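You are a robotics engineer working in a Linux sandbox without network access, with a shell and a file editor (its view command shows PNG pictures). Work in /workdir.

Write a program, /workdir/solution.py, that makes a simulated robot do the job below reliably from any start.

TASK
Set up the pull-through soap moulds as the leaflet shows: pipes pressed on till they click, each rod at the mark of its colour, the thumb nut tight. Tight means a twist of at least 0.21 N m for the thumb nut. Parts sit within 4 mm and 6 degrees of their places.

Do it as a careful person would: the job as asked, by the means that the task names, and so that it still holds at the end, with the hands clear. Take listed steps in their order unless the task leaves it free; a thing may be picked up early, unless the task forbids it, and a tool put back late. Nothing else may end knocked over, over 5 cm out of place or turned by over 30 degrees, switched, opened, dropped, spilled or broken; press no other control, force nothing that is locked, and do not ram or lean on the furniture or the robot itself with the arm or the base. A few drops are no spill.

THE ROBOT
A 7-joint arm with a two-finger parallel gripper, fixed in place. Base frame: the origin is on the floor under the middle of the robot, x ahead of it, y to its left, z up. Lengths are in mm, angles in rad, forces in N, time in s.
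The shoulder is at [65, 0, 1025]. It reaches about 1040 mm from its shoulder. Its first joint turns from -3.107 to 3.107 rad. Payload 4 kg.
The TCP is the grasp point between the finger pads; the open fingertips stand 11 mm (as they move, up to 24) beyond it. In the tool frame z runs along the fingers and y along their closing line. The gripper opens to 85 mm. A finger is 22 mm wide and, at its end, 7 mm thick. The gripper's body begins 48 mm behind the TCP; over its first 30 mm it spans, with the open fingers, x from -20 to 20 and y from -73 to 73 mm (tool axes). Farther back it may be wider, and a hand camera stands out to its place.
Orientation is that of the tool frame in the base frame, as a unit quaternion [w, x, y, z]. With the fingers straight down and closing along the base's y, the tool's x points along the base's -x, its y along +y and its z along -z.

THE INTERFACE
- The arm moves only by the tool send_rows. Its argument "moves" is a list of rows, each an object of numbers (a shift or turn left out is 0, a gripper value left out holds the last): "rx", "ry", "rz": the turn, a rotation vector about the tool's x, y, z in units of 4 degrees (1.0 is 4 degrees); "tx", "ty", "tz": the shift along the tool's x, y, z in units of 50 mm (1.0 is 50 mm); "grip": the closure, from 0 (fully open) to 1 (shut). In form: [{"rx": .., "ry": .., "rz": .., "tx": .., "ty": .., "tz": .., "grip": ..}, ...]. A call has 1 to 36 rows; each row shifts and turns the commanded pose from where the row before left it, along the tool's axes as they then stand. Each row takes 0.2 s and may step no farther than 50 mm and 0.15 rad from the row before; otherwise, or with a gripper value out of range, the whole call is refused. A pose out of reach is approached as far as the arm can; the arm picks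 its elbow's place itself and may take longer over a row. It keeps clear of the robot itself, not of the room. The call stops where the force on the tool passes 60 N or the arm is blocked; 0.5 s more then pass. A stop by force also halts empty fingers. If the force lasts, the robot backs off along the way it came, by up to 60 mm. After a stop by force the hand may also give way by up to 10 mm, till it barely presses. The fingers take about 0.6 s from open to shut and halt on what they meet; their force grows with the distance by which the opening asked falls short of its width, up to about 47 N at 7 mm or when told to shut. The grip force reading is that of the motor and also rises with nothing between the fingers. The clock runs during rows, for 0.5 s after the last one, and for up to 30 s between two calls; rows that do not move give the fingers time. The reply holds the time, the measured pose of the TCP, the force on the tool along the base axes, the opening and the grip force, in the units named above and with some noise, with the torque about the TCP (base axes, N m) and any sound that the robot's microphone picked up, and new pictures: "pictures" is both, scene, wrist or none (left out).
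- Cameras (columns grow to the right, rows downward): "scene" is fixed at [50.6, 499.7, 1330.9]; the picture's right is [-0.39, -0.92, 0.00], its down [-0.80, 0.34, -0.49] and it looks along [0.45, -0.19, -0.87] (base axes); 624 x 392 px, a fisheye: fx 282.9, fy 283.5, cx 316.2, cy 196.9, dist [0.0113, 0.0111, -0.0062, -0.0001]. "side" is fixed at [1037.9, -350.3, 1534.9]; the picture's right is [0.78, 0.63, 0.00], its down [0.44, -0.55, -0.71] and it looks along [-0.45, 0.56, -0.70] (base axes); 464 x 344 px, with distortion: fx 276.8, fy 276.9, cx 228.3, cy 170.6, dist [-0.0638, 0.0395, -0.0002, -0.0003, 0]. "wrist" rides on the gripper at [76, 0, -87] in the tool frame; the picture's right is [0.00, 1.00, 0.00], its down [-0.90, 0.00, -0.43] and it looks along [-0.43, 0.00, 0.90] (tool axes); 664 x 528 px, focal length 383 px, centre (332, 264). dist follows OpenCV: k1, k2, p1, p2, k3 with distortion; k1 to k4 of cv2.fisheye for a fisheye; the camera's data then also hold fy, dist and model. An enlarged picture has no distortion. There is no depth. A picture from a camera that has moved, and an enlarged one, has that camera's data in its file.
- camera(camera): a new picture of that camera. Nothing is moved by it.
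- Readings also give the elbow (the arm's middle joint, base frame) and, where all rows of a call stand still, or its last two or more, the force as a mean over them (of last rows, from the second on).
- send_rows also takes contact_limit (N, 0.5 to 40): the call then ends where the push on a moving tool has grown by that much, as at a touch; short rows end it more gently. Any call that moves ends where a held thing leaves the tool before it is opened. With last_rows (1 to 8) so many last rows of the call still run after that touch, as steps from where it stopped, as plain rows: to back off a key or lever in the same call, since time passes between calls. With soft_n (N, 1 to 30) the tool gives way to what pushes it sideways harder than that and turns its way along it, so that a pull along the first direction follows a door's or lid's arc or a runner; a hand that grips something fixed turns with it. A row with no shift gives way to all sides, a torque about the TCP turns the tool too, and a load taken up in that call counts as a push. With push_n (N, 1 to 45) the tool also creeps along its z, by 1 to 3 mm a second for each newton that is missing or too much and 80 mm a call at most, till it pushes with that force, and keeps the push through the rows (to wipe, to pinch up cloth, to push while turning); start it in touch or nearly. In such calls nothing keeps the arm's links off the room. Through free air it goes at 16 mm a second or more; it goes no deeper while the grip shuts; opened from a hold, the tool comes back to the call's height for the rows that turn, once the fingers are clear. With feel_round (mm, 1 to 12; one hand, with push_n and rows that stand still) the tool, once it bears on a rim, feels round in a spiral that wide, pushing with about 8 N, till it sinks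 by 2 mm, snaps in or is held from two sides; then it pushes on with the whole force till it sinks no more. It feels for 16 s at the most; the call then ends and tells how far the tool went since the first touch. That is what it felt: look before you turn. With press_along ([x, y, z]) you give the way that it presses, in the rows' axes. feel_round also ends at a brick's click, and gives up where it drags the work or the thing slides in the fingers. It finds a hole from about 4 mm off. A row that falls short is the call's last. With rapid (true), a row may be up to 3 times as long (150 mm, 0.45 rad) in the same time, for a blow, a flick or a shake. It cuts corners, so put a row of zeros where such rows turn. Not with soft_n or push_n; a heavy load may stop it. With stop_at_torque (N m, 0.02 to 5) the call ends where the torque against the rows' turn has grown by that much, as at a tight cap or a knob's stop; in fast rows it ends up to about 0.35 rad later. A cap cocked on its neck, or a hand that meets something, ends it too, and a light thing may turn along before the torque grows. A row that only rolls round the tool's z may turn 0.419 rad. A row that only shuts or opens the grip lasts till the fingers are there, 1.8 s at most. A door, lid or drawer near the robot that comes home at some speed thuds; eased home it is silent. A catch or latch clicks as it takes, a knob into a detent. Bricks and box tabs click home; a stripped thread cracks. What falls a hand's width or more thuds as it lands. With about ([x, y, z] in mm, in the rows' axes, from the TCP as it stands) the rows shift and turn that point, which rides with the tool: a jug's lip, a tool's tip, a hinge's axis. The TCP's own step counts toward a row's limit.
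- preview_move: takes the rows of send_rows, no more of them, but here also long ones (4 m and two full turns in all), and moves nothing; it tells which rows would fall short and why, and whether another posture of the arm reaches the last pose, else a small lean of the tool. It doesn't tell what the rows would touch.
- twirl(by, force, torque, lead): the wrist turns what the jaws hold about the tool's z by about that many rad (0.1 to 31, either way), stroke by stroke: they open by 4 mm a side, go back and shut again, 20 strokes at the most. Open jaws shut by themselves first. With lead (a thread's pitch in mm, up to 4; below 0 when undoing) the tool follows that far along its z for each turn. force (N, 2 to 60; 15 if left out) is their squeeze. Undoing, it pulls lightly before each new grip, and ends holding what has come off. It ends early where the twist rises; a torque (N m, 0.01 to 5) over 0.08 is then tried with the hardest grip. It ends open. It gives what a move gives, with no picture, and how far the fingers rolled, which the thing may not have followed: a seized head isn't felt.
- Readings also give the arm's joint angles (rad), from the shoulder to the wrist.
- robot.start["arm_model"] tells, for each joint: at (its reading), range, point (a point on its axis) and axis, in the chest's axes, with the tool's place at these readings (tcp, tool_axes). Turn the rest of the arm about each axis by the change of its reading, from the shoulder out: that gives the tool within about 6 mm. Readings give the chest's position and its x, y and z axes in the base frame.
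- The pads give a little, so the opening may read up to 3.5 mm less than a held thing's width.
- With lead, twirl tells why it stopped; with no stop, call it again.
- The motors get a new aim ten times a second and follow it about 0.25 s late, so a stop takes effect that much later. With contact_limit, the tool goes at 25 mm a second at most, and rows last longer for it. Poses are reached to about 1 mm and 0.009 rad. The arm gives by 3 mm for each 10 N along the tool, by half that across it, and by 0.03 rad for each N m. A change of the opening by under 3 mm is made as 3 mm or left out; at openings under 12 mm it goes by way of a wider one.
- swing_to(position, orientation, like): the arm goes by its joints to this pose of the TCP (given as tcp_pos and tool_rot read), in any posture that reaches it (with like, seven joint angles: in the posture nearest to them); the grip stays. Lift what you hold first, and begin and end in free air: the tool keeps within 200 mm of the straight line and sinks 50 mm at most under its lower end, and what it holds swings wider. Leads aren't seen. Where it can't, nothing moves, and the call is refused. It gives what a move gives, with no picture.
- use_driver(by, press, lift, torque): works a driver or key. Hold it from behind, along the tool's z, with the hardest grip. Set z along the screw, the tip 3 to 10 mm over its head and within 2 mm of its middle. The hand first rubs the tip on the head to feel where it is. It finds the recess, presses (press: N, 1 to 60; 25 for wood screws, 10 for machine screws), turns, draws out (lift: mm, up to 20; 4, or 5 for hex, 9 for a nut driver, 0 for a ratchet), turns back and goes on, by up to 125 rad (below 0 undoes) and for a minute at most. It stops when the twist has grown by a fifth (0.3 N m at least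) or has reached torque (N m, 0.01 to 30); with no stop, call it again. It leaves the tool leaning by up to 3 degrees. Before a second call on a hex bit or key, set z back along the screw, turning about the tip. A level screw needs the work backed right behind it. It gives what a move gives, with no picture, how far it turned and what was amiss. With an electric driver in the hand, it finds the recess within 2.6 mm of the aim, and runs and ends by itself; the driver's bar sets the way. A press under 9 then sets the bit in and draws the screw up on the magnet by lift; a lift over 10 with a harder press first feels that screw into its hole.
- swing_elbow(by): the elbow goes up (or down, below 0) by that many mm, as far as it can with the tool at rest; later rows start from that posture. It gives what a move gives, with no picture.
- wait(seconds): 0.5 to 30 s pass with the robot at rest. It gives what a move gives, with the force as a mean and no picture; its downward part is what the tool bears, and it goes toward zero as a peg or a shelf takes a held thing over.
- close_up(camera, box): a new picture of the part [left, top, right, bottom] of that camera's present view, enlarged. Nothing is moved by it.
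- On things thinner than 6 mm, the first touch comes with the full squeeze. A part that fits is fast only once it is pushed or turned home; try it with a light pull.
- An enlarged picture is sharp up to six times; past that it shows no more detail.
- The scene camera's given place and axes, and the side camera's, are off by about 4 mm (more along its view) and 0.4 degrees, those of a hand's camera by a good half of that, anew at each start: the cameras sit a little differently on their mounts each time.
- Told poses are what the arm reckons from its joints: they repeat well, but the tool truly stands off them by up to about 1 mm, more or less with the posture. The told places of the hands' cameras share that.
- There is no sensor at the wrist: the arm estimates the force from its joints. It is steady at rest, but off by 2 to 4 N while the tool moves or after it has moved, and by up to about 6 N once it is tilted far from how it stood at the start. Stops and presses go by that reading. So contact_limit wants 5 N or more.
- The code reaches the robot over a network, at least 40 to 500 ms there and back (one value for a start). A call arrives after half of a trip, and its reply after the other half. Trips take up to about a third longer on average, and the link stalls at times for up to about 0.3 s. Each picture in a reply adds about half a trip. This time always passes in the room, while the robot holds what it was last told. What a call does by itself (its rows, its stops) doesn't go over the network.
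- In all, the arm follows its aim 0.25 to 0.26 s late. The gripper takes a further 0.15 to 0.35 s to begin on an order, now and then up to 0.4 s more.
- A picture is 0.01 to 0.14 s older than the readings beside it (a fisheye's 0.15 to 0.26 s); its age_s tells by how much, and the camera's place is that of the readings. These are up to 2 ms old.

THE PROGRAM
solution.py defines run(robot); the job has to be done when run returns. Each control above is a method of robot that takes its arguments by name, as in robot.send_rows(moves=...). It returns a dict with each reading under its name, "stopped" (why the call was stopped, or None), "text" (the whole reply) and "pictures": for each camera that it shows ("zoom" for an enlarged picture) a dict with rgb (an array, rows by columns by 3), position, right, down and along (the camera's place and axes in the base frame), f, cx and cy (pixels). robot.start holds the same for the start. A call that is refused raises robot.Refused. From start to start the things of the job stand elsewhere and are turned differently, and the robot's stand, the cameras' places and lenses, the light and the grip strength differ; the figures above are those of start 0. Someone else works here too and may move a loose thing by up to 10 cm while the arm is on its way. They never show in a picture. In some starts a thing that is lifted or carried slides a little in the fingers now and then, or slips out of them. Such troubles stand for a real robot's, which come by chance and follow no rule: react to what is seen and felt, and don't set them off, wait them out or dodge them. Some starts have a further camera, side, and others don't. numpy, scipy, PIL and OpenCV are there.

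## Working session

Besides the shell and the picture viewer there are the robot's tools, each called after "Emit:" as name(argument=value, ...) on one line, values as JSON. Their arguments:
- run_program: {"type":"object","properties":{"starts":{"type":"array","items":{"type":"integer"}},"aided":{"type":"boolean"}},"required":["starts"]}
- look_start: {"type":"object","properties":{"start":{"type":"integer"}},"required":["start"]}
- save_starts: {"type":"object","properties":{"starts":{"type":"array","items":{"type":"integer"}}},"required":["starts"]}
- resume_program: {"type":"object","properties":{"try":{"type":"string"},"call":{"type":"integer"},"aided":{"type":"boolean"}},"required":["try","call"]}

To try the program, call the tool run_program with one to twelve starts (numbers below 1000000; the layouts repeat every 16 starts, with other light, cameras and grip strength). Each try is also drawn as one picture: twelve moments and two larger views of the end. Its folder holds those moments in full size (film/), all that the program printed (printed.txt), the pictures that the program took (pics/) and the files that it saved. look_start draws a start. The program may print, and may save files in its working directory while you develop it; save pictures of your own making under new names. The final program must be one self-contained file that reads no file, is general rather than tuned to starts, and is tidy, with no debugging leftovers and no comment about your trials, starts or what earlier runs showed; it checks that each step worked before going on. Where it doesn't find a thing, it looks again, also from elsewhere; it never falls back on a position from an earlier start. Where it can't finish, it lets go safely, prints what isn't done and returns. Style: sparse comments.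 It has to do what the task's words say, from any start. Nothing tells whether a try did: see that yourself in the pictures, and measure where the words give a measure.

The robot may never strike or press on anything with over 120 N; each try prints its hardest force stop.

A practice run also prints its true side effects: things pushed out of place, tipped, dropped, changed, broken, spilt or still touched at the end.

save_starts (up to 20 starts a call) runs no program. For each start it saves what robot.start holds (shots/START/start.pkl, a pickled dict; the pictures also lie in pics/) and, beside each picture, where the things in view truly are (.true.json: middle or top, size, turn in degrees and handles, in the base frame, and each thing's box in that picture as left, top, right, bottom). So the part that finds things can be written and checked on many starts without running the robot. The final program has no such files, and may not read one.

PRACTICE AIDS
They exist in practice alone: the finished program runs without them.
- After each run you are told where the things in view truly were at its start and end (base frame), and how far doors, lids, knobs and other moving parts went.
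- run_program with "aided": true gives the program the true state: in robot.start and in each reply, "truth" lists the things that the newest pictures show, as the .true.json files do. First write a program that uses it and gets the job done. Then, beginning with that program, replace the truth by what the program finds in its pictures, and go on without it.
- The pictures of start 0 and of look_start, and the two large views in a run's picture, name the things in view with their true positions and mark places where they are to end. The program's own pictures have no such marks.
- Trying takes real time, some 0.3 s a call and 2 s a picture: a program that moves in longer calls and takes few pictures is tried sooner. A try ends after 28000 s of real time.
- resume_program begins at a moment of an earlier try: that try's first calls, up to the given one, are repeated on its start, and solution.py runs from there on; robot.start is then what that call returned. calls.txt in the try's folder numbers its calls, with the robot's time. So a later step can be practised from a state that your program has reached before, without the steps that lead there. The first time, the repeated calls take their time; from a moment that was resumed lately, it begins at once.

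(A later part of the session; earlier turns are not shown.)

```bash
cd /workdir; cat src/c_vision.py
```

```text
# ---------------------------------------------------------------- how the parts look

def ring(radius, z, x=0.0, span=np.pi, least=10):
    """Points along an edge, each with the edge's direction."""
    count = int(np.clip(span * radius / 2, least, 60))
    angles = np.linspace(-span, span, 2 * count + 1)[1::2]
    return np.c_[radius * heading(angles) + (x, 0, z), heading(angles + np.pi / 2)]


def stroke(a, b, step=5.0):
    points = np.linspace(a, b, max(int(norm(np.subtract(b, a)) / step), 2) + 2)[1:-1]
    return np.c_[points, np.tile(unit(np.subtract(b, a)), (len(points), 1))]


def thrice(*edges):
    rows = np.vstack(edges)
    return np.vstack([apply(spin("z", a), rows.reshape(-1, 3)).reshape(rows.shape) for a in THIRDS])


def yoke_arm(z):
    path = [(8, 12, z), (84.5, 12, z), (92, 4.5, z), (92, -4.5, z), (84.5, -12, z), (8, -12, z)]
    return np.vstack([stroke(a, b) for a, b in zip(path, path[1:])])


MARK_SPAN = np.radians(36)
MARK_POINTS = 98 * heading(np.linspace(-0.5, 0.5, 5)) + UP * STAND_TOP
SHEET = [(-210, 148.5, 262), (-210, 0, 5), (210, 0, 5), (210, 148.5, 262)]
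EDGES = {kind: np.vstack(edges) for kind, edges in {
    "stand": [ring(106, STAND_TOP), ring(106, 0), ring(8, SHOULDER_Z), ring(3, STUD_TOP),
              thrice(ring(30.5, STAND_TOP, SOCKET_RING)[::2], ring(28.5, 22, SOCKET_RING)[::2],
                     ring(91, STAND_TOP, span=MARK_SPAN)[::2],
                     *(stroke(91 * heading(a) + UP * STAND_TOP, 105 * heading(a) + UP * STAND_TOP, 2.5)
                       for a in (-MARK_SPAN, MARK_SPAN)))],
    "bung": [ring(22, 30), ring(24.7, 27)[::2], ring(28, 18), ring(28, 1)],
    "pipe": [ring(r, z) for r in (24.7, 28) for z in (0, 120)] + [ring(28, 4), ring(28, 116)],
    "rod": [ring(24, 0), ring(24, 4), ring(6, 104), ring(3.5, 149)],
    "yoke": [ring(6, 12), thrice(yoke_arm(0), yoke_arm(12), ring(9, 12, SOCKET_RING))],
    "nut": [ring(15.6, 20, least=42), ring(15.6, 7, least=42), ring(4.4, 20, least=20), ring(4.4, 0), ring(9, 0)],
    "leaflet": [stroke(SHEET[k - 1], SHEET[k], 10) for k in range(4)],
}.items()}
TUBES = {"stand": [(8, 40, SHOULDER_Z), (4, SHOULDER_Z, 181)], "bung": [(28, 1, 18)],
         "pipe": [(27.6, 4, 116)], "rod": [(2.5, 10, 104), (6, 104, 145)], "nut": [(16, 7, 20)]}

# Red over green, green over blue and brightness, as logs against the bench's wood; then the spreads.
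HUES = [("wood", 0, 0, -0.1, 0.09, 0.12, 0.45), ("white", -0.2, -0.33, 0.3, 0.08, 0.1, 0.35),
        ("blue", -0.34, -0.43, -0.15, 0.08, 0.1, 0.35), ("dark", -0.21, -0.35, -0.85, 0.08, 0.1, 0.35),
        ("red", 0.75, -0.26, -0.5, 0.2, 0.12, 0.5), ("pink", 0.55, -0.64, -0.1, 0.18, 0.14, 0.5),
        ("green", -0.62, 0.45, -0.45, 0.2, 0.22, 0.5), ("brown", 0.14, -0.14, -0.85, 0.11, 0.12, 0.3),
        ("brown", 0.02, -0.25, -0.35, 0.06, 0.06, 0.25), ("purple", 0.03, -0.81, -0.2, 0.14, 0.16, 0.5),
        ("clear", -0.2, -0.2, -0.25, 0.07, 0.07, 0.2)]
UNSEEN = len(HUES)


def paint(kind, colour):
    """Groups of points on a thing with the hues expected there; the first point is its anchor."""
    def axis(*zs):
        return np.outer(zs, UP)
    return {
        "stand": [(np.vstack([UP * STAND_TOP, ring(80, STAND_TOP)[::7, :3]]), ("white", "dark", "blue", "clear")),
                  *((apply(spin("z", a), MARK_POINTS), COLOURS) for a in THIRDS)],
        "bung": [(np.vstack([axis(24), ring(17, 24)[::4, :3]]), ("white", "clear"))],
        "pipe": [(axis(60, 15, 30, 45, 75, 90, 105), ("blue", "white", "clear"))],
        "rod": [(axis(125, 112, 138), (colour,)), (np.vstack([ring(r, 2)[::4, :3] for r in (9, 20.5)]), (colour,))],
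        "yoke": [(thrice([(10, 0, 12), (30, 0, 12), (42, 0, 12), (78, 0, 12)]), ("dark",))],
        "nut": [(np.vstack([axis(11), ring(11, 14)[::3, :3]]), ("red",))],
        "leaflet": [(np.array([(x, 3, 10) for x in (0, -200, 200)]), ("white",)),
                    (stroke((-200, -14, 0), (200, -14, 0), 50)[:, :3], ("wood",)),
                    (np.array([(x, 3 + y, 10 + 1.73 * y) for x in (-204, -100, 100, 204) for y in (0, 30)]), ("white",))],
    }[kind]


# The ways a thing comes to rest: tilt, height of its anchor over the bench, step and period of its turn.
RESTS = {
    "stand": [(0, STAND_TOP, 8, 120)],
    "bung": [(0, 28, 1, 1), (180, 10, 1, 1), (90, 30, 20, 360)],
    "pipe": [(0, 65, 1, 1), (90, 31, 9, 180)],
    "rod": [(0, 130, 1, 1), (97, 9, 4, 360), (86, 31, 4, 360)],
    "yoke": [(0, 30, 4, 120), (0, 16, 4, 120)],
    "nut": [(0, 16, 1, 1), (35, 14, 45, 360), (180, 12, 1, 1), (90, 18, 30, 360)],
    "leaflet": [(0, 10, 2, 360)],
}
SPANS = {kind: norm(points - Thing(kind, np.eye(4)).middle, axis=1).max() for kind, points in SKINS.items()}


def opaque(kind):
    """The stand's top layer is left out, for its sockets' sake."""
    return SOLIDS[kind][:3] if kind == "stand" else SOLIDS[kind]


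def through_bore(points, eye):
    """Which points of a pipe's far inner rim show through its near end."""
    near = np.clip(eye[2], 0, LENGTHS["pipe"])
    share = (near - points[:, 2:]) / (eye[2] - points[:, 2:] + 1e-9)
    crossing = points + share * (eye - points)
    return (norm(crossing[:, :2], axis=1) < 23.5) & (norm(points[:, :2], axis=1) < 25)


def outline(kind, frame, eye):
    """The points and directions of those edges that face the eye."""
    eye = apply(inv(frame), eye)
    edges = [EDGES[kind]]
    for radius, z0, z1 in TUBES.get(kind, []):
        if norm(eye[:2]) > radius + 25:
            for side in (-1, 1):
                foot = radius * heading(np.arctan2(eye[1], eye[0]) + side * np.arccos(radius / norm(eye[:2])))
                edges.append(stroke(foot + UP * z0, foot + UP * z1, 3.0))
    edges = np.vstack(edges)
    if kind != "leaflet":
        seen = ~shadowed(opaque(kind), edges[:, :3], eye)
        edges = edges[seen | through_bore(edges[:, :3], eye) if kind == "pipe" else seen]
    return apply(frame, edges[:, :3]), edges[:, 3:] @ frame[:3, :3].T


# ---------------------------------------------------------------- pictures

class Lens:
    """What the pictures of the hand camera share: its error of place, and the wood's colour."""

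    def __init__(self):
        self.error = np.eye(4)
        self.woods = []


def camera_of(picture):
    axes = np.c_[picture["right"], picture["down"], picture["along"]]
    return pose(Rotation.from_matrix(axes).as_matrix(), picture["position"])


class View:
    def __init__(self, picture, tool, opening, lens):
        self.told, self.tool, self.opening, self.lens = camera_of(picture), tool, opening, lens
        self.focal = picture["f"]
        self.centre = np.array([picture["cx"], picture["cy"]]) - 0.5
        self.rgb = cv2.GaussianBlur(picture["rgb"].astype(np.float32), (0, 0), 0.7 * (self.focal / 383) ** 0.4)
        self.size = np.array(self.rgb.shape[1::-1])
        dx, dy = (cv2.Sobel(self.rgb, -1, *order, scale=1 / 8) for order in ((1, 0), (0, 1)))
        xx, yy, xy = (dx * dx).sum(2), (dy * dy).sum(2), (dx * dy).sum(2)
        self.grain = np.sqrt(np.median(xx + yy)) + 0.1
        field = np.dstack([xx - yy, 2 * xy]) / (xx + yy + (3 * self.grain) ** 2)[..., None]
        self.edges = cv2.GaussianBlur(field, (0, 0), 1.6 * self.focal / 383)
        self.labels = self.sort_hues()
        for corners in hand_corners(opening)[:8]:
            self.cover(apply(tool, corners))

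    def sort_hues(self):
        log = np.log(cv2.GaussianBlur(self.rgb, (0, 0), 0.7) + 4)
        hue = np.dstack([log[..., 0] - log[..., 1], log[..., 1] - log[..., 2], log.mean(2)])
        woody = (abs(hue - (0.27, 0.5, 5.0)) < (0.17, 0.3, 1.0)).all(2)
        if woody.mean() > 0.1 or not self.lens.woods:
            self.lens.woods.append(np.median(hue[woody], 0) if woody.any() else np.array([0.25, 0.37, 4.8]))
        hue -= np.r_[np.median(self.lens.woods, 0)[:2], self.lens.woods[-1][2]].astype(np.float32)
        table = np.array([row[1:] for row in HUES], np.float32)
        return np.argmin([(((hue - row[:3]) / row[3:]) ** 2).sum(2) for row in table], 0).astype(np.uint8)

    @property
    def camera(self):
        return self.told @ self.lens.error

    def project(self, points):
        """Pixels, and the points in the camera's frame."""
        local = apply(inv(self.camera), points)
        return local[..., :2] / np.maximum(local[..., 2:], 1) * self.focal + self.centre, local

    def cover(self, points):
        pixels, local = self.project(points)
        if (local[:, 2] > 15).sum() > 2:
            cv2.fillConvexPoly(self.labels, cv2.convexHull(pixels[local[:, 2] > 15].astype(np.int32)), UNSEEN)

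    def cells(self, points):
        """Row, column and hue under each point."""
        pixels = np.rint(self.project(points)[0]).astype(int)
        inside = np.clip(pixels, 0, self.size - 1)
        row, column = inside[..., 1], inside[..., 0]
        return row, column, np.where((pixels == inside).all(-1), self.labels[row, column], UNSEEN)

    def normals(self, points, directions):
        along = unit(self.project(points + directions)[0] - self.project(points)[0])
        return along[:, ::-1] * (1, -1)

    def unhidden(self, points, thing, others):
        """Which points of the thing lie in the picture with nothing before them."""
        pixels, local = self.project(points)
        keep = ((pixels > 3) & (pixels < self.size - 4)).all(1) & (local[:, 2] > 15)
        way = np.linspace(self.camera[:3, 3], thing.middle, 12)
        screens = [(opaque(t.kind), t.frame) for t in others if t is not thing
                   and norm(way - t.middle, axis=1).min() < SPANS[t.kind] + SPANS[thing.kind] + 10]
        for solids, frame in [(hand_solids(self.opening)[:9], self.tool), *screens]:
            into = inv(frame)
            keep[keep] = ~shadowed(solids, apply(into, points[keep]), apply(into, self.camera[:3, 3]))
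        return keep

    def visible(self, thing, others, unlike=None):
        """The thing's edges that show, but for those that look like edges of another; a rod's show through its pipe."""
        if thing.kind == "rod":
            others = [t for t in others if t.kind != "pipe" or norm((t.middle - thing.middle)[:2]) > 20]
        points, directions = outline(thing.kind, thing.frame, self.camera[:3, 3])
        keep = self.unhidden(points, thing, others)
        if unlike:
            rims, along = outline(unlike.kind, unlike.frame, self.camera[:3, 3])
            rims = self.project(np.vstack([rims + k * along for k in range(-4, 5)]))[0]
            pixels, local = self.project(points)
            keep &= norm(pixels[:, None] - rims, axis=2).min(1) * local[:, 2] / self.focal > 1.6
        return points[keep], directions[keep]

    def measure(self, points, directions, reach):
        """Per point: how far the nearest clear edge is off (mm), its strength, and the edge's normal."""
        pixels, local = self.project(points)
        normals, scale = self.normals(points, directions), self.focal / local[:, 2:]
        width = np.maximum(reach * scale, 1.5)
        steps = np.arange(-int(2 * width.max()) - 4, int(2 * width.max()) + 5) / 2
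        grid = (pixels[:, None] + steps[:, None] * normals[:, None]).astype(np.float32)
        slide = normals[:, None, ::-1].astype(np.float32) * np.float32((1, -1))
        profile = sum(cv2.remap(self.rgb, grid + k * slide, None, cv2.INTER_CUBIC,
                                borderMode=cv2.BORDER_REPLICATE) for k in (-1.2, 0, 1.2)) / 3
        slope = norm(profile[:, 2:] - profile[:, :-2], axis=2) / self.grain
        before, here, after = slope[:, :-2], slope[:, 1:-1], slope[:, 2:]
        steps = steps[2:-2]
        merit = np.sqrt(here) * np.exp(-(steps / width) ** 2)
        merit *= (here >= before) & (here > after) & (abs(steps) <= width)
        pick = np.arange(len(points)), merit.argmax(1)
        bend = np.minimum(before[pick] - 2 * here[pick] + after[pick], -1e-6)
        offset = steps[pick[1]] + np.clip((before[pick] - after[pick]) / bend / 4, -0.25, 0.25)
        strength = (merit[pick] > 0) * here[pick] ** 2 / (here[pick] ** 2 + 6)
        across = np.c_[normals, -(normals * local[:, :2]).sum(1) / local[:, 2]]
        return offset / scale[:, 0], strength, across, local


# ---------------------------------------------------------------- fitting and finding

FREE = (30, 30, 6, 8, 8, 30)
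FLAT = (30, 30, 3, 0.02, 0.02, 30)
SLIDING = (30, 30, 0.02, 0.02, 0.02, 30)


def refine(thing, views, others=(), slack=FREE, about=None, reaches=(5, 4, 3, 2, 1.5, 1, 1), lens=None, unlike=None):
    """Fits the thing's edges to the pictures and scores the fit.

    slack: how far it may shift (mm) and turn (degrees) in the frame `about`.
    With a lens, the camera's error of place is fitted too.
    """
    about = shift(*thing.middle) if about is None else about
    spread = np.r_[slack, [3, 3, 4, 0.3, 0.3, 0.3] if lens else []]
    spread = spread * np.resize([1, 1, 1, *np.radians([1, 1, 1])], len(spread))
    moved = np.zeros(len(spread))
    for reach in reaches:
        matrix, pull = np.diag(spread ** -2.0), -moved / spread ** 2
        support = count = 0
        for view in views:
            points, directions = view.visible(thing, others, unlike)
            if len(points) < 6:
                continue
            offset, strength, across, local = view.measure(points, directions, reach)
            normal = across @ (about[:3, :3].T @ view.camera[:3, :3]).T
            rows = np.c_[normal, np.cross(apply(inv(about), points), normal), -across, -np.cross(local, across)]
            rows = rows[:, :len(spread)]
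            noise = np.hypot(0.3, 0.5 * local[:, 2] / view.focal)
            weight = strength / (1 + (offset / np.maximum(noise, reach / 3)) ** 2) / noise ** 2 / 4
            matrix += rows.T * weight @ rows
            pull += rows.T * weight @ offset
            support += (strength / (1 + (offset / noise / 1.5) ** 4)).sum()
            count += len(points)
        step = np.linalg.solve(matrix, pull)
        moved += step
        thing.frame = about @ pose(turn_of(step[3:6]), step[:3]) @ inv(about) @ thing.frame
        if lens:
            lens.error = lens.error @ pose(turn_of(step[9:]), step[6:9])
    thing.score = support / (count + 10)
    return support, count


def fit(thing, views, others=(), slack=FREE, about=None):
    """Refines from several beginnings, since a rim's two edges are easily mixed up."""
    others = [t for t in others if t is not thing]
    support, count = refine(thing, views, others, slack, about)
    ways = [] if slack is SLIDING else [thing.frame[:3, 2], unit(views[-1].camera[:3, 3] - thing.middle)]
    if about is None and thing.score < 0.62:
        ways += [(1.5, 0, 0), (0, 1.5, 0)]
    for way in np.array(ways):
        for trial in [thing.at(shift(*(jog * way)) @ thing.frame) for jog in (-4, 4)]:
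            result = refine(trial, views, others, slack, about, (2, 1.5, 1, 1) if norm(way) < 1.1 else (4, 3, 2, 1, 1))
            if result[0] > 1.03 * support:
                (support, count), thing.frame, thing.score = result, trial.frame, trial.score
    return count


def hue_share(views, points, hues):
    """The share of the sightings of the points (last axis but one) that show these hues."""
    wanted = np.array([row[0] in hues for row in HUES] + [False])
    hits = seen = 0
    for view in views:
        labels = view.cells(points)[2]
        hits, seen = hits + wanted[labels].sum(-1), seen + (labels != UNSEEN).sum(-1)
    return hits / (seen + 0.01)


def hue_match(thing, views, others):
    """How well the colours agree, as far as they show; a pipe seen end on shows none."""
    views = [v for v in views
             if thing.kind != "pipe" or abs(unit(thing.middle - v.camera[:3, 3]) @ thing.frame[:3, 2]) < 0.88]
    shares = []
    for points, hues in paint(thing.kind, thing.colour):
        points = apply(thing.frame, points)
        labels = [label for v in views for label in v.cells(points[v.unhidden(points, thing, others)])[2]
                  if label != UNSEEN]
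        if labels:
            shares.append(np.mean([HUES[label][0] in hues for label in labels]))
    return np.mean(shares) if shares else 0.85


def merit_of(thing, views, others):
    """The score of a fitted thing with its colours weighed in; an empty socket's edges don't make a bung."""
    trial = thing.at(thing.frame)
    trial.score = thing.score
    for stand in others:
        if (thing.kind, stand.kind) == ("bung", "stand") and norm(thing.middle - stand.middle) < 90:
            refine(trial, views, others, reaches=(1,), unlike=stand)
    return trial.score * hue_match(thing, views, others)


def edge_match(kind, frame, shifts, views):
    total = count = 0
    for view in views:
        if (view.cells(frame[:3, 3] + shifts[0] + UP * np.array([[0], [60]]))[2] == UNSEEN).all():
            continue
        points, directions = (a[::3] for a in outline(kind, frame, view.camera[:3, 3] - shifts[0]))
        x, y = view.normals(points + shifts[0], directions).T
        row, column, labels = view.cells(points + shifts[:, None])
        fits = (view.edges[row, column] * np.c_[x * x - y * y, 2 * x * y]).sum(-1)
        total, count = total + (fits * (labels != UNSEEN)).sum(1), count + (labels != UNSEEN).sum(1)
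    return total / (count + 15) + np.zeros(len(shifts))


def resting_guesses(kind, colour, views, spots, count):
    """Rough frames of such a thing at rest over some of the spots, for each way of resting the best few."""
    groups = paint(kind, colour)
    (anchor, *_), hues = groups[0]
    for lean, height, step, period in RESTS[kind]:
        places = spots + UP * height
        places = places[hue_share(views, places[:, None], hues) > 0.4]
        guesses = []
        for turn in np.radians(np.arange(0, period, step)):
            frame = spin("z", turn) @ spin("x", np.radians(lean)) @ shift(*-anchor)
            left, match = places, np.ones(len(places))
            for points, hues_there in groups:
                match = match * hue_share(views, apply(frame, points) + left[:, None], hues_there) ** (1 / len(groups))
                good = match > (0.4 if kind == "pipe" else 0.6)
                left, match = left[good], match[good]
            tiles = np.floor(left / (64, 64, 16)) @ (1, 1e3, 1e6)
            for tile in np.unique(tiles):
                here = left[tiles == tile]
                scores = edge_match(kind, frame, here, views) * match[tiles == tile]
                guesses.append((scores.max(), shift(*here[scores.argmax()]) @ frame))
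        yield from (frame for _, frame in sorted(guesses, key=lambda g: -g[0])[:count])


def search(kind, colour, views, spots, others, wanted=1, hints=()):
    """The best matches for such a thing, at rest over the spots or near the hinted frames."""
    slack = FLAT if kind in ("stand", "leaflet") else FREE
    guesses = [(frame, [t for t in others if t.kind == kind]) for frame in hints]
    guesses += [(frame, others) for frame in resting_guesses(kind, colour, views, spots, 4 * wanted + 2)]
    matches = []
    for frame, rivals in guesses:
        thing = Thing(kind, frame, colour)
        count = refine(thing, views, others, slack)[1]
        if thing.score > 0.3:
            count = fit(thing, views, others, slack)
        thing.score = merit_of(thing, views, others)
        matches.append((thing.score ** 2 * count, thing, rivals))
    chosen = []
    for _, thing, rivals in sorted(matches, key=lambda m: -m[0]):
        if len(chosen) < wanted and not any(overlap(thing, t) for t in [*rivals, *chosen]):
            chosen.append(thing)
    return chosen


def overlap(a, b):
    core = a.middle + 0.7 * (a.cloud() - a.middle)
    return distance(opaque(b.kind), apply(inv(b.frame), core)) < -1.5


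def bench_spots(views, level):
    """A grid over the outline of the wood that the pictures show."""
    grid = np.mgrid[-400:1150:4, -1100:1100:4].transpose(1, 2, 0)
    spots = np.dstack([grid, np.full(grid.shape[:2], level)])
    wood = hue_share(views, spots[:, :, None], ("wood",)) > 0.3
    wood = cv2.morphologyEx(wood.astype(np.uint8), cv2.MORPH_OPEN, np.ones((7, 7)))
    if not wood.any():
        raise Trouble("the bench is not in sight")
    cv2.fillConvexPoly(wood, cv2.convexHull(cv2.findNonZero(wood)), 1)
    return spots[wood > 0]
```

```bash
cd /workdir; cat src/e_plan.py src/f_job.py
```

```text
# ---------------------------------------------------------------- choosing grips

PLAY = 13.0
BACK_OFF = 80.0
SPARE = 2.0
COMFORTABLE = 3.0

# Holds, the best first: pitch of the fingers against the axis, height on the axis, depth of the tips past that.
HOLDS = {
    "bung": [(p, 14.5, 4) for p in (0, 12, 24)] + [(p, 10, d) for p in (45, 60, 90, 135, 120) for d in (6, 0)]
            + [(p, 10, 2) for p in (180, 160)],
    "pipe": [(p, 104, 12) for p in (0, 8, 16)] + [(p, 94, 12) for p in (45, 35, 55, 70, 90, 110, 125)]
            + [(p, z, d) for d in (12, 7, 4) for p in (90, 75, 105) for z in (60, 88, 108)],
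    "rod": [(p, 128, 14) for p in (0, 10, 20, 30)] + [(p, 118, d) for p in (52, 45, 62) for d in (10, 5)]
           + [(p, z, d) for p in (52, 62, 97, 75, 115, 130) for z, d in ((72, 4), (50, 6), (35, 4))],
    "yoke": [(p, 6, 4) for p in (0, 8, 20, 35)],
    "nut": [(p, 14, d) for p in (0, 15, 30, 45, 90, 135) for d in (6, 3, 0)] + [(p, 12, 3) for p in (180, 160)],
}
RAISING_HOLDS = {"bung": (45, 10, 6), "pipe": (45, 94, 12), "rod": (52, 72, 4), "yoke": (35, 6, 4), "nut": (45, 14, 3)}
FITTING_PITCH = {"bung": 7, "pipe": 10, "rod": 35, "yoke": 10, "nut": 7}
RAISING_PITCH = 66

# Where a part ends on the stand: off the middle, up, and how far above that it first meets something.
SEATS = {"bung": (SOCKET_RING, SOCKET_FLOOR, 6), "pipe": (SOCKET_RING, 36, 12), "rod": (SOCKET_RING, 48, 108),
         "yoke": (0, 156, 41), "nut": (0, 168, 15)}


def hold(kind, pitch, height, depth):
    """The part's poses in the hand, with the camera on either side; on a stem it has to face the disc."""
    width = width_at(kind, height)
    hand = (shift(22 * (kind == "yoke"), 0, height) @ spin("y", np.radians(pitch)) @ spin("x", np.pi)
            @ shift(z=depth - fingertip(width)))
    return [inv(hand @ spin("z", a)) for a in ((0,) if width == STEM and pitch < RAISING_PITCH else (np.pi, 0))]


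def width_at(kind, height):
    return STEM if kind == "rod" and height < 100 else WIDTHS[kind]


def width_in(kind, in_hand):
    return width_at(kind, apply(inv(in_hand), UP * 18)[2])


def pitch_of(in_hand):
    return 180 - tilt(in_hand)


def likenesses(kind, frame):
    """Frames in which the part looks the same."""
    if kind == "yoke":
        return [frame @ spin("z", a) for a in THIRDS]
    return [squared(frame) @ spin("z", a) for a in np.radians(np.arange(0, 360, 10))]


def nearest_like(kind, goal, frame):
    if kind == "yoke":
        return min(likenesses(kind, goal), key=lambda f: norm(f[:3, :3] - frame[:3, :3]))
    return goal @ pose(levelled(inv(goal) @ frame)[:3, :3])


def strain(q):
    return ((q / JOINT_ROOM) ** 6).sum() + 0.1 * q[6] ** 2 + 0.3 * q[2] ** 2 + 0.2 * q[4] ** 2 + np.exp(-4 * q[3])


class Planner:
    def __init__(self, room):
        self.room = room

    def stance(self, thing, frames, in_hand, rise=30.0, near=None, spare=SPARE):
        """The best pose of the tool, and its cost, with the thing in the hand and in one of the frames.

        spare: room that a plan keeps in hand for what the thing's true place and hold will differ by.
        """
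        room, width = self.room, width_in(thing.kind, in_hand)
        cloud = room.obstacles(but=[thing])
        options = []
        for frame in frames:
            tool = frame @ inv(in_hand)
            q = room.posture(tool) if tool[2, 2] < -0.4 and abs(tool[2, 1]) < 0.7 else None
            if q is not None:
                cost = strain(q) + 6 * abs(tool[2, 1]) * (abs(frame[2, 2]) < 0.9)
                options.append((cost + (0 if near is None else 8 * norm((tool - near)[:3, :3])), tool))
        best = None
        for cost, tool in sorted(options, key=lambda o: o[0]):
            if best and best[0] < cost:
                break
            path = [shift(z=z) @ tool for z in np.linspace(10, rise, 4)]
            path += [tool @ shift(z=-z) for z in (30, 55, BACK_OFF)]
            if any(room.posture(shift(z=2 * spare) @ path[k]) is None for k in (3, -1)):
                continue
            if min(room.tip_room(tool, w, thing) for w in (width, width + PLAY)) < spare - 0.8:
                continue
            gap = min(room.clearance(t, width + PLAY, cloud) for t in path)
            if gap > spare + 1.5 and room.clearance(tool, width + PLAY, cloud) > spare - 0.5:
                best = min(best or (np.inf,), (cost + 3 * max(1 - gap / 14, 0), tool), key=lambda o: o[0])
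        return best

    def at_seat(self, thing, seat, in_hand, spare=SPARE):
        if seat is not None and pitch_of(in_hand) < FITTING_PITCH[thing.kind] + 3:
            return self.stance(thing, likenesses(thing.kind, seat), in_hand, SEATS[thing.kind][2] + 25, spare=spare)

    def rests(self, thing, lying):
        """Frames for setting the thing down on free wood, upright or with its top towards the robot."""
        kind = thing.kind
        size = LENGTHS[kind] / 2 if lying else norm(SKINS[kind][:, :2], axis=1).max()
        for place in self.room.free_places(size + 14, thing):
            for turn in np.radians([180, 135, 225, 90, 270] if lying else [0]):
                lean = np.radians(lying * (97 if kind == "rod" else 90))
                frame = spin("z", bearing(place) + turn) @ spin("y", lean) @ shift(z=-LENGTHS[kind] / 2)
                yield shift(*place - UP * apply(frame, SKINS[kind])[:, 2].min()) @ frame

    def at_rest(self, thing, in_hand, lying, spare=SPARE):
        """The frame to set the thing down in, so that it is easy to take again, and the tool's pose for it."""
        if not lying and pitch_of(in_hand) > RAISING_PITCH:
            return None
        kind = thing.kind
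        next_holds = hold(kind, *(RAISING_HOLDS[kind] if lying else HOLDS[kind][0]))
        options = []
        for frame in self.rests(thing, lying):
            frames = frames_of(kind, frame)
            onward = [s[0] for s in (self.stance(thing, frames, h) for h in next_holds) if s]
            stance = onward and self.stance(thing, likenesses(kind, frame), in_hand, spare=spare)
            if stance:
                options.append((max(stance[0], min(onward)), frame, stance[1]))
                if options[-1][0] < COMFORTABLE:
                    break
        return min(options, key=lambda o: o[0])[1:] if options else None

    def grasps(self, thing, seat):
        """Holds that let the thing be fitted; else stood up; else laid down handier; else just moved."""
        frames = frames_of(thing.kind, thing.frame)

        @functools.cache
        def takes(how):
            stances = [(self.stance(thing, frames, in_hand), in_hand) for in_hand in hold(thing.kind, *how)]
            return sorted(((*stance, in_hand) for stance, in_hand in stances if stance), key=lambda s: s[0])

        for limit, ends_well in ((FITTING_PITCH[thing.kind], lambda h: self.at_seat(thing, seat, h)),
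                                 (RAISING_PITCH, lambda h: self.at_rest(thing, h, False)),
                                 (150, lambda h: self.at_rest(thing, h, True)),
                                 (np.inf, lambda h: True)):
            for easy, how in itertools.product((True, False), HOLDS[thing.kind]):
                for cost, tool, in_hand in takes(how) if how[0] < limit else ():
                    if (cost < COMFORTABLE) == easy and ends_well(in_hand):
                        yield tool, in_hand

    def grasp(self, thing, seat):
        """The best grasp, or a later one once that has failed repeatedly."""
        grasps = list(itertools.islice(self.grasps(thing, seat), thing.failures // 2 + 1))
        return grasps[thing.failures // 2 % len(grasps)] if grasps else None

    def blocker(self, thing, seat, loose):
        """A neighbour that leaves no room to take the thing, and can be taken itself."""
        for other in sorted(loose, key=lambda t: norm(t.middle - thing.middle))[:4]:
            if other is not thing and self.grasp(other, None):
                other.lost = True
                freed = self.grasp(thing, seat)
                other.lost = False
                if freed:
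                    return other


def frames_of(kind, frame):
    """A pipe may be taken either way up."""
    ends = [frame, frame @ shift(z=LENGTHS[kind]) @ spin("x", np.pi)] if kind == "pipe" else [frame]
    return [f for end in ends for f in likenesses(kind, end)]


# ---------------------------------------------------------------- the job

SLOTS = [(kind, socket) for kind, (out, *_) in SEATS.items() for socket in range(3 if out else 1)]
THREAD = 8.0
TIGHTEN = 0.4


class Job:
    def __init__(self, robot):
        self.room = Room()
        self.arm = Arm(robot, self.room)
        self.eyes = Eyes(self.arm)
        self.planner = Planner(self.room)
        self.tight = False

    def undone(self):
        return [slot for slot in SLOTS if not any(t.fitted == slot for t in self.room.parts)]

    def seat(self, kind, socket):
        out, up, _ = SEATS[kind]
        return self.room.stand.frame @ spin("z", THIRDS[socket]) @ shift(out, 0, up)

    def loose(self):
        return [t for t in self.room.parts if not (t.fitted or t.lost or t is self.arm.held)]

    def uncovered(self):
        """The fitted parts that nothing has been put on yet."""
        fitted = [t for t in self.room.parts if t.fitted]
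        return [t for t in fitted if not any(
            SLOTS.index(o.fitted) > SLOTS.index(t.fitted) and (o.fitted[1] == t.fitted[1] or not SEATS[o.kind][0])
            for o in fitted)]

    def on_stand(self, thing):
        return norm((thing.cloud() - self.room.stand.middle)[:, :2], axis=1).min() < 100

    # Taking and setting down

    def approach(self, tool):
        """Goes to the pose, and looks on the way down whether anything has been moved."""
        self.arm.hover(tool)
        self.eyes.review([self.room.stand, *self.loose(), *self.uncovered()])
        self.arm.go(tool)

    def close_on(self, thing, tool, in_hand):
        arm = self.arm
        width = width_in(thing.kind, in_hand)
        thing.failures += 1
        arm.grip(FULL_OPEN if width > 30 else 60)
        self.approach(tool @ shift(z=-BACK_OFF))
        self.eyes.confirm(thing)
        stance = self.planner.stance(thing, frames_of(thing.kind, thing.frame), in_hand, near=tool, spare=0)
        if not stance or norm((stance[1] - tool)[:3, :3]) > 0.45:
            raise Trouble(f"the {thing.name} lies otherwise than it seemed")
        tool = stance[1]
        arm.grip(width + PLAY)
        arm.go(tool @ shift(z=-BACK_OFF + 20))
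        if not arm.line(tool, 5, contact_limit=7):
            if norm((arm.tool - tool)[:3, 3]) > 4:
                self.back_off()
                raise Trouble(f"the fingers met something at the {thing.name}")
            arm.line(arm.tool @ shift(z=-1))
        arm.grip(0)
        if not max(width - 4, 1) < arm.opening < width + 2.5:
            self.let_go(width)
            raise Trouble(f"the fingers missed the {thing.name}")
        arm.held, arm.in_hand = thing, in_hand

    def pick(self, thing, tool, in_hand):
        arm = self.arm
        self.close_on(thing, tool, in_hand)
        low = arm.aim
        if not arm.line(shift(z=30) @ low, 5, contact_limit=20) and arm.tool[2, 3] < low[2, 3] + 15:
            arm.line(low, 5)
            self.let_go()
            raise Trouble(f"the {thing.name} is held fast")
        self.check_hold()
        thing.failures = 0

    def check_hold(self):
        arm, thing = self.arm, self.arm.held
        if not self.eyes.in_fingers():
            self.put_away()
            raise Trouble(f"the {thing.name} could not be made out in the hand")

    def line_up(self, goal, height):
        """Brings the held thing to that height over the goal; the arm's own error is mended in part."""
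        arm, thing = self.arm, self.arm.held
        want = shift(z=height) @ nearest_like(thing.kind, goal, thing.frame)
        tool = want @ inv(arm.in_hand)
        if norm((want - thing.frame)[:3, :3]) > 0.07 and not self.planner.stance(
                thing, [shift(z=-height) @ want], arm.in_hand, height, near=tool, spare=0):
            raise Trouble(f"the {thing.name} sits askew in the hand")
        arm.line(blend(tool, want @ inv(thing.frame) @ arm.aim, 0.4), 3)

    def height_over(self, goal):
        return (self.arm.tool @ self.arm.in_hand)[2, 3] - goal[2, 3]

    def lower(self, goal, to, step):
        """Lowers the held thing till it is that high over the goal or touches; gives its height."""
        self.arm.line(shift(z=to - self.height_over(goal)) @ self.arm.aim, step, contact_limit=6)
        return self.height_over(goal)

    def back_off(self):
        self.arm.line(self.arm.aim @ shift(z=-BACK_OFF), 12)

    def let_go(self, width=None):
        arm = self.arm
        arm.held = None
        arm.grip((width or arm.opening + 0.5) + PLAY)
        self.back_off()

    def set_down(self):
        """Stands the held thing on free wood, or lays it there if the hold doesn't allow that."""
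        arm, thing, room = self.arm, self.arm.held, self.room
        rest = (self.planner.at_rest(thing, arm.in_hand, lying=False, spare=0)
                or self.planner.at_rest(thing, arm.in_hand, lying=True, spare=0))
        if not rest:
            return self.put_away()
        goal, tool = rest
        self.approach(shift(z=30) @ tool)
        for height in (15, 6):
            self.check_hold()
            self.line_up(goal, height)
        if self.lower(goal, -4, 1.0) > 4:
            room.bare = room.bare[norm((room.bare - thing.middle)[:, :2], axis=1) > 30]
            arm.line(shift(z=30) @ arm.aim, 6)
            raise Trouble(f"the place for the {thing.name} is not free")
        self.let_go()
        settled = thing.at(nearest_like(thing.kind, goal, thing.frame))
        thing.frame = shift(*(thing.middle - settled.middle)[:2]) @ settled.frame
        self.eyes.confirm(thing)

    def put_away(self):
        """Lowers the held thing by touch alone onto free wood, however it sits in the hand, and lets go."""
        arm, thing, room = self.arm, self.arm.held, self.room
        for place in room.free_places(SPANS[thing.kind] + 12, thing) + room.free_places(45, thing):
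            turn = spin("z", bearing(place) - bearing(thing.middle))
            tool = pose((turn @ arm.aim)[:3, :3], place + turn[:3, :3] @ (arm.aim[:3, 3] - thing.middle))
            tool = shift(z=50 - room.headroom(tool, arm.opening, arm.load)) @ tool
            with contextlib.suppress(NoWay):
                arm.hover(tool)
                arm.go(tool)
                break
        arm.line(shift(z=3 - room.headroom(arm.aim, arm.opening)) @ arm.aim, 5, contact_limit=6)
        thing.lost = True
        self.let_go()

    # Fitting

    def insert(self, slot, tool):
        arm, thing = self.arm, self.arm.held
        entry = SEATS[thing.kind][2]
        self.approach(shift(z=entry + 25) @ tool)
        self.eyes.confirm(self.room.stand)
        seat = self.seat(*slot)
        for height in (entry + 10, entry + 3):
            self.check_hold()
            self.line_up(seat, height)
        arm.heard = ""
        if thing.kind == "pipe" and not thing.clicked:
            self.sink(seat, entry, 6)
            self.press(seat)
        else:
            self.sink(seat, entry, THREAD + 2 if thing.kind == "nut" else 2.5)
        self.finish(slot)

    def finish(self, slot):
        thing = self.arm.held
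        if thing.kind == "nut":
            self.screw(self.seat(*slot))
        self.let_go(WIDTHS[thing.kind])
        self.check_seat(thing, slot)

    def sink(self, seat, entry, enough):
        """Lowers the held thing into its seat, feeling round wherever it is held up."""
        arm = self.arm
        if self.lower(seat, entry - 9, 1.0) < entry - 7 and entry > 8:
            self.lower(seat, -4, 4.0)
        for _ in range(3):
            if self.height_over(seat) < enough:
                return
            arm.push(9, 0.4, feel_round=3)
            if self.height_over(seat) > enough:
                self.lower(seat, -4, 3.0)
        if self.height_over(seat) > enough + 1.5:
            arm.line(shift(z=entry + 20 - self.height_over(seat)) @ arm.aim, 8)
            raise Trouble(f"the {arm.held.name} would not go in")

    def press(self, seat):
        """Presses the pipe on, harder and harder till it clicks."""
        arm, pipe, start = self.arm, self.arm.held, self.arm.aim
        for force in (20, 28, 35, 41, 45, 45, None):
            if force:
                arm.push(force)
            else:
                arm.line(shift(z=-16) @ arm.aim, 1.5)
            arm.line(shift(z=arm.tool[2, 3] - start[2, 3]) @ start, 3)
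            pipe.clicked = "snap" in arm.heard or "click" in arm.heard
            if pipe.clicked:
                return

    def screw(self, seat):
        """Runs the nut down and tightens it, till the twist is there twice over."""
        arm = self.arm
        height = min(self.height_over(seat), THREAD)
        home = pose(arm.aim[:3, :3], seat[:3, 3] + UP * inv(arm.in_hand)[2, 3])
        arm.held, self.tight = None, False
        for _ in range(8):
            stopped = arm.twirl(12, TIGHTEN)
            height -= arm.reply.get("fingers rolled", 0) * PITCH / (2 * np.pi)
            if stopped and height > THREAD - 3:
                arm.twirl(-5, TIGHTEN)
                height = min(height + 1, THREAD)
            elif stopped and arm.twirl(2, TIGHTEN):
                self.tight = True
                return
            if arm.opening < WIDTHS["nut"] + 5:
                arm.grip(WIDTHS["nut"] + PLAY)
            arm.line(shift(z=max(height - 1, 0)) @ home, 3, contact_limit=8)

    def check_seat(self, thing, slot):
        """One close picture will do if it agrees; else views from all round decide."""
        eyes, seat = self.eyes, self.seat(*slot)
        placed = nearest_like(thing.kind, seat, thing.frame)
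        for thorough in (False, True):
            views = eyes.look_round(apply(seat, UP * 30), 380) if thorough else [eyes.look()]
            seen = views and eyes.recognise(thing, placed, views, FLAT)
            if seen:
                off, sight = seen.middle - thing.at(placed).middle, unit(seen.middle - views[0].camera[:3, 3])
                doubt = 0 if thorough else sight * np.clip(off @ sight, -2.5, 2.5)
                if norm(off - doubt) < (3.5 if thorough else 2.5) and tilt(seen.frame) < 5:
                    thing.frame = placed
                    return self.accept(thing, slot)
        thing.frame, thing.lost = (seen.frame, False) if seen else (thing.frame, True)
        raise Trouble(f"the {thing.name} is not seated")

    def accept(self, thing, slot):
        if thing.kind == "pipe" and not thing.clicked:
            raise Trouble("the pipe has not clicked")
        if thing.kind == "nut" and not self.tight:
            raise Trouble("the nut is not tight")
        thing.fitted = slot

    # Deciding what to do next

    def seek_lost(self, wanted):
        """Finds again what has been moved or dropped; a part may well have fallen into a seat."""
        room = self.room
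        for thing in (room.stand, *room.parts):
            needed = thing is room.stand or thing in wanted and all(t.lost for t in wanted)
            if thing.lost and (needed or not thing.sought):
                seats = [self.seat(*slot) for slot in SLOTS if slot[0] == thing.kind]
                self.eyes.seek(thing, seats if self.on_stand(thing) else [], needed)
                if thing.lost and needed:
                    raise GivenUp(f"the {thing.name} is nowhere in sight")
                if thing.fitted and (thing.lost or not self.sits_in(thing, thing.fitted)):
                    thing.fitted = ()
                return True

    def doubt(self, slot):
        """Has the missing parts, and those that the slot rests on, looked for again."""
        for thing in self.uncovered():
            thing.lost |= thing.fitted[1] == slot[1] or not SEATS[slot[0]][0]
        for thing in self.room.parts:
            thing.sought = thing.steady = False

    def sits_in(self, thing, slot, higher=0.0):
        off = thing.middle - thing.at(self.seat(*slot)).middle
        return norm(off - UP * np.clip(off[2], 0, higher)) < 3.5 and tilt(thing.frame) < 5

    def take_one_of(self, things, seat):
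        for thing in things:
            grasp = self.planner.grasp(thing, seat)
            if grasp:
                return self.pick(thing, *grasp)
        for thing in things:
            blocker = self.planner.blocker(thing, seat, self.loose())
            if blocker:
                return self.pick(blocker, *self.planner.grasp(blocker, None))
        things[0].lost = True
        raise Trouble(f"there is no room to take the {things[0].name}")

    def advance(self, slot):
        """Takes the next step towards having that part in place."""
        arm, (kind, socket) = self.arm, slot
        colour = self.eyes.marks[socket] if kind == "rod" else ""
        wanted = [t for t in self.room.parts if (t.kind, t.colour) == (kind, colour) and not t.fitted]
        if self.seek_lost(wanted):
            return
        seat = self.seat(*slot)
        strays = [t for t in self.loose() if self.on_stand(t) and t not in wanted and t.failures < 6]
        if arm.held:
            stance = arm.held in wanted and not strays and self.planner.at_seat(arm.held, seat, arm.in_hand, 0)
            return self.insert(slot, stance[1]) if stance else self.set_down()
        if strays:
            return self.take_one_of(strays, None)
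        wanted = [t for t in wanted if not t.lost]
        for thing in wanted:
            if self.sits_in(thing, slot) and (kind in ("bung", "rod", "yoke") or thing.clicked):
                return self.accept(thing, slot)
            grasp = kind == "nut" and self.sits_in(thing, slot, THREAD) and self.planner.grasp(thing, seat)
            if grasp:
                self.close_on(thing, *grasp)
                return self.finish(slot)
        wanted.sort(key=lambda t: (not self.on_stand(t), t.failures // 3, abs(t.frame[2, 2]) < 0.9))
        self.take_one_of(wanted, seat)

    def begin(self):
        self.rise(1130 - self.arm.aim[2, 3])
        self.eyes.survey()

    def do(self):
        self.begin()
        steps = dict.fromkeys(SLOTS, 0)
        while self.undone():
            slot = self.undone()[0]
            steps[slot] += 1
            if steps[slot] > 40:
                raise GivenUp(f"the {slot[0]} could not be fitted")
            if steps[slot] % 12 == 0:
                self.doubt(slot)
            try:
                self.advance(slot)
            except Slipped as trouble:
                print(trouble)
                self.rise(60)
                self.arm.grip(FULL_OPEN)
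            except (Trouble, self.arm.robot.Refused) as trouble:
                print(trouble)

    def rise(self, by):
        self.arm.line(within_reach(shift(z=by) @ self.arm.aim), 15)

    def withdraw(self):
        with contextlib.suppress(Trouble, self.arm.robot.Refused):
            if self.arm.held:
                self.put_away()
        self.arm.held = None
        self.rise(80)
        self.arm.grip(FULL_OPEN)


def run(robot):
    job = Job(robot)
    try:
        job.do()
        print("Done: pipes clicked on, rods at their marks, yoke on, thumb nut tight.")
    except (GivenUp, Trouble, robot.Refused) as reason:
        print(f"Stopped: {reason}. Not done:", ", ".join(kind for kind, _ in job.undone()))
    finally:
        job.withdraw()
```

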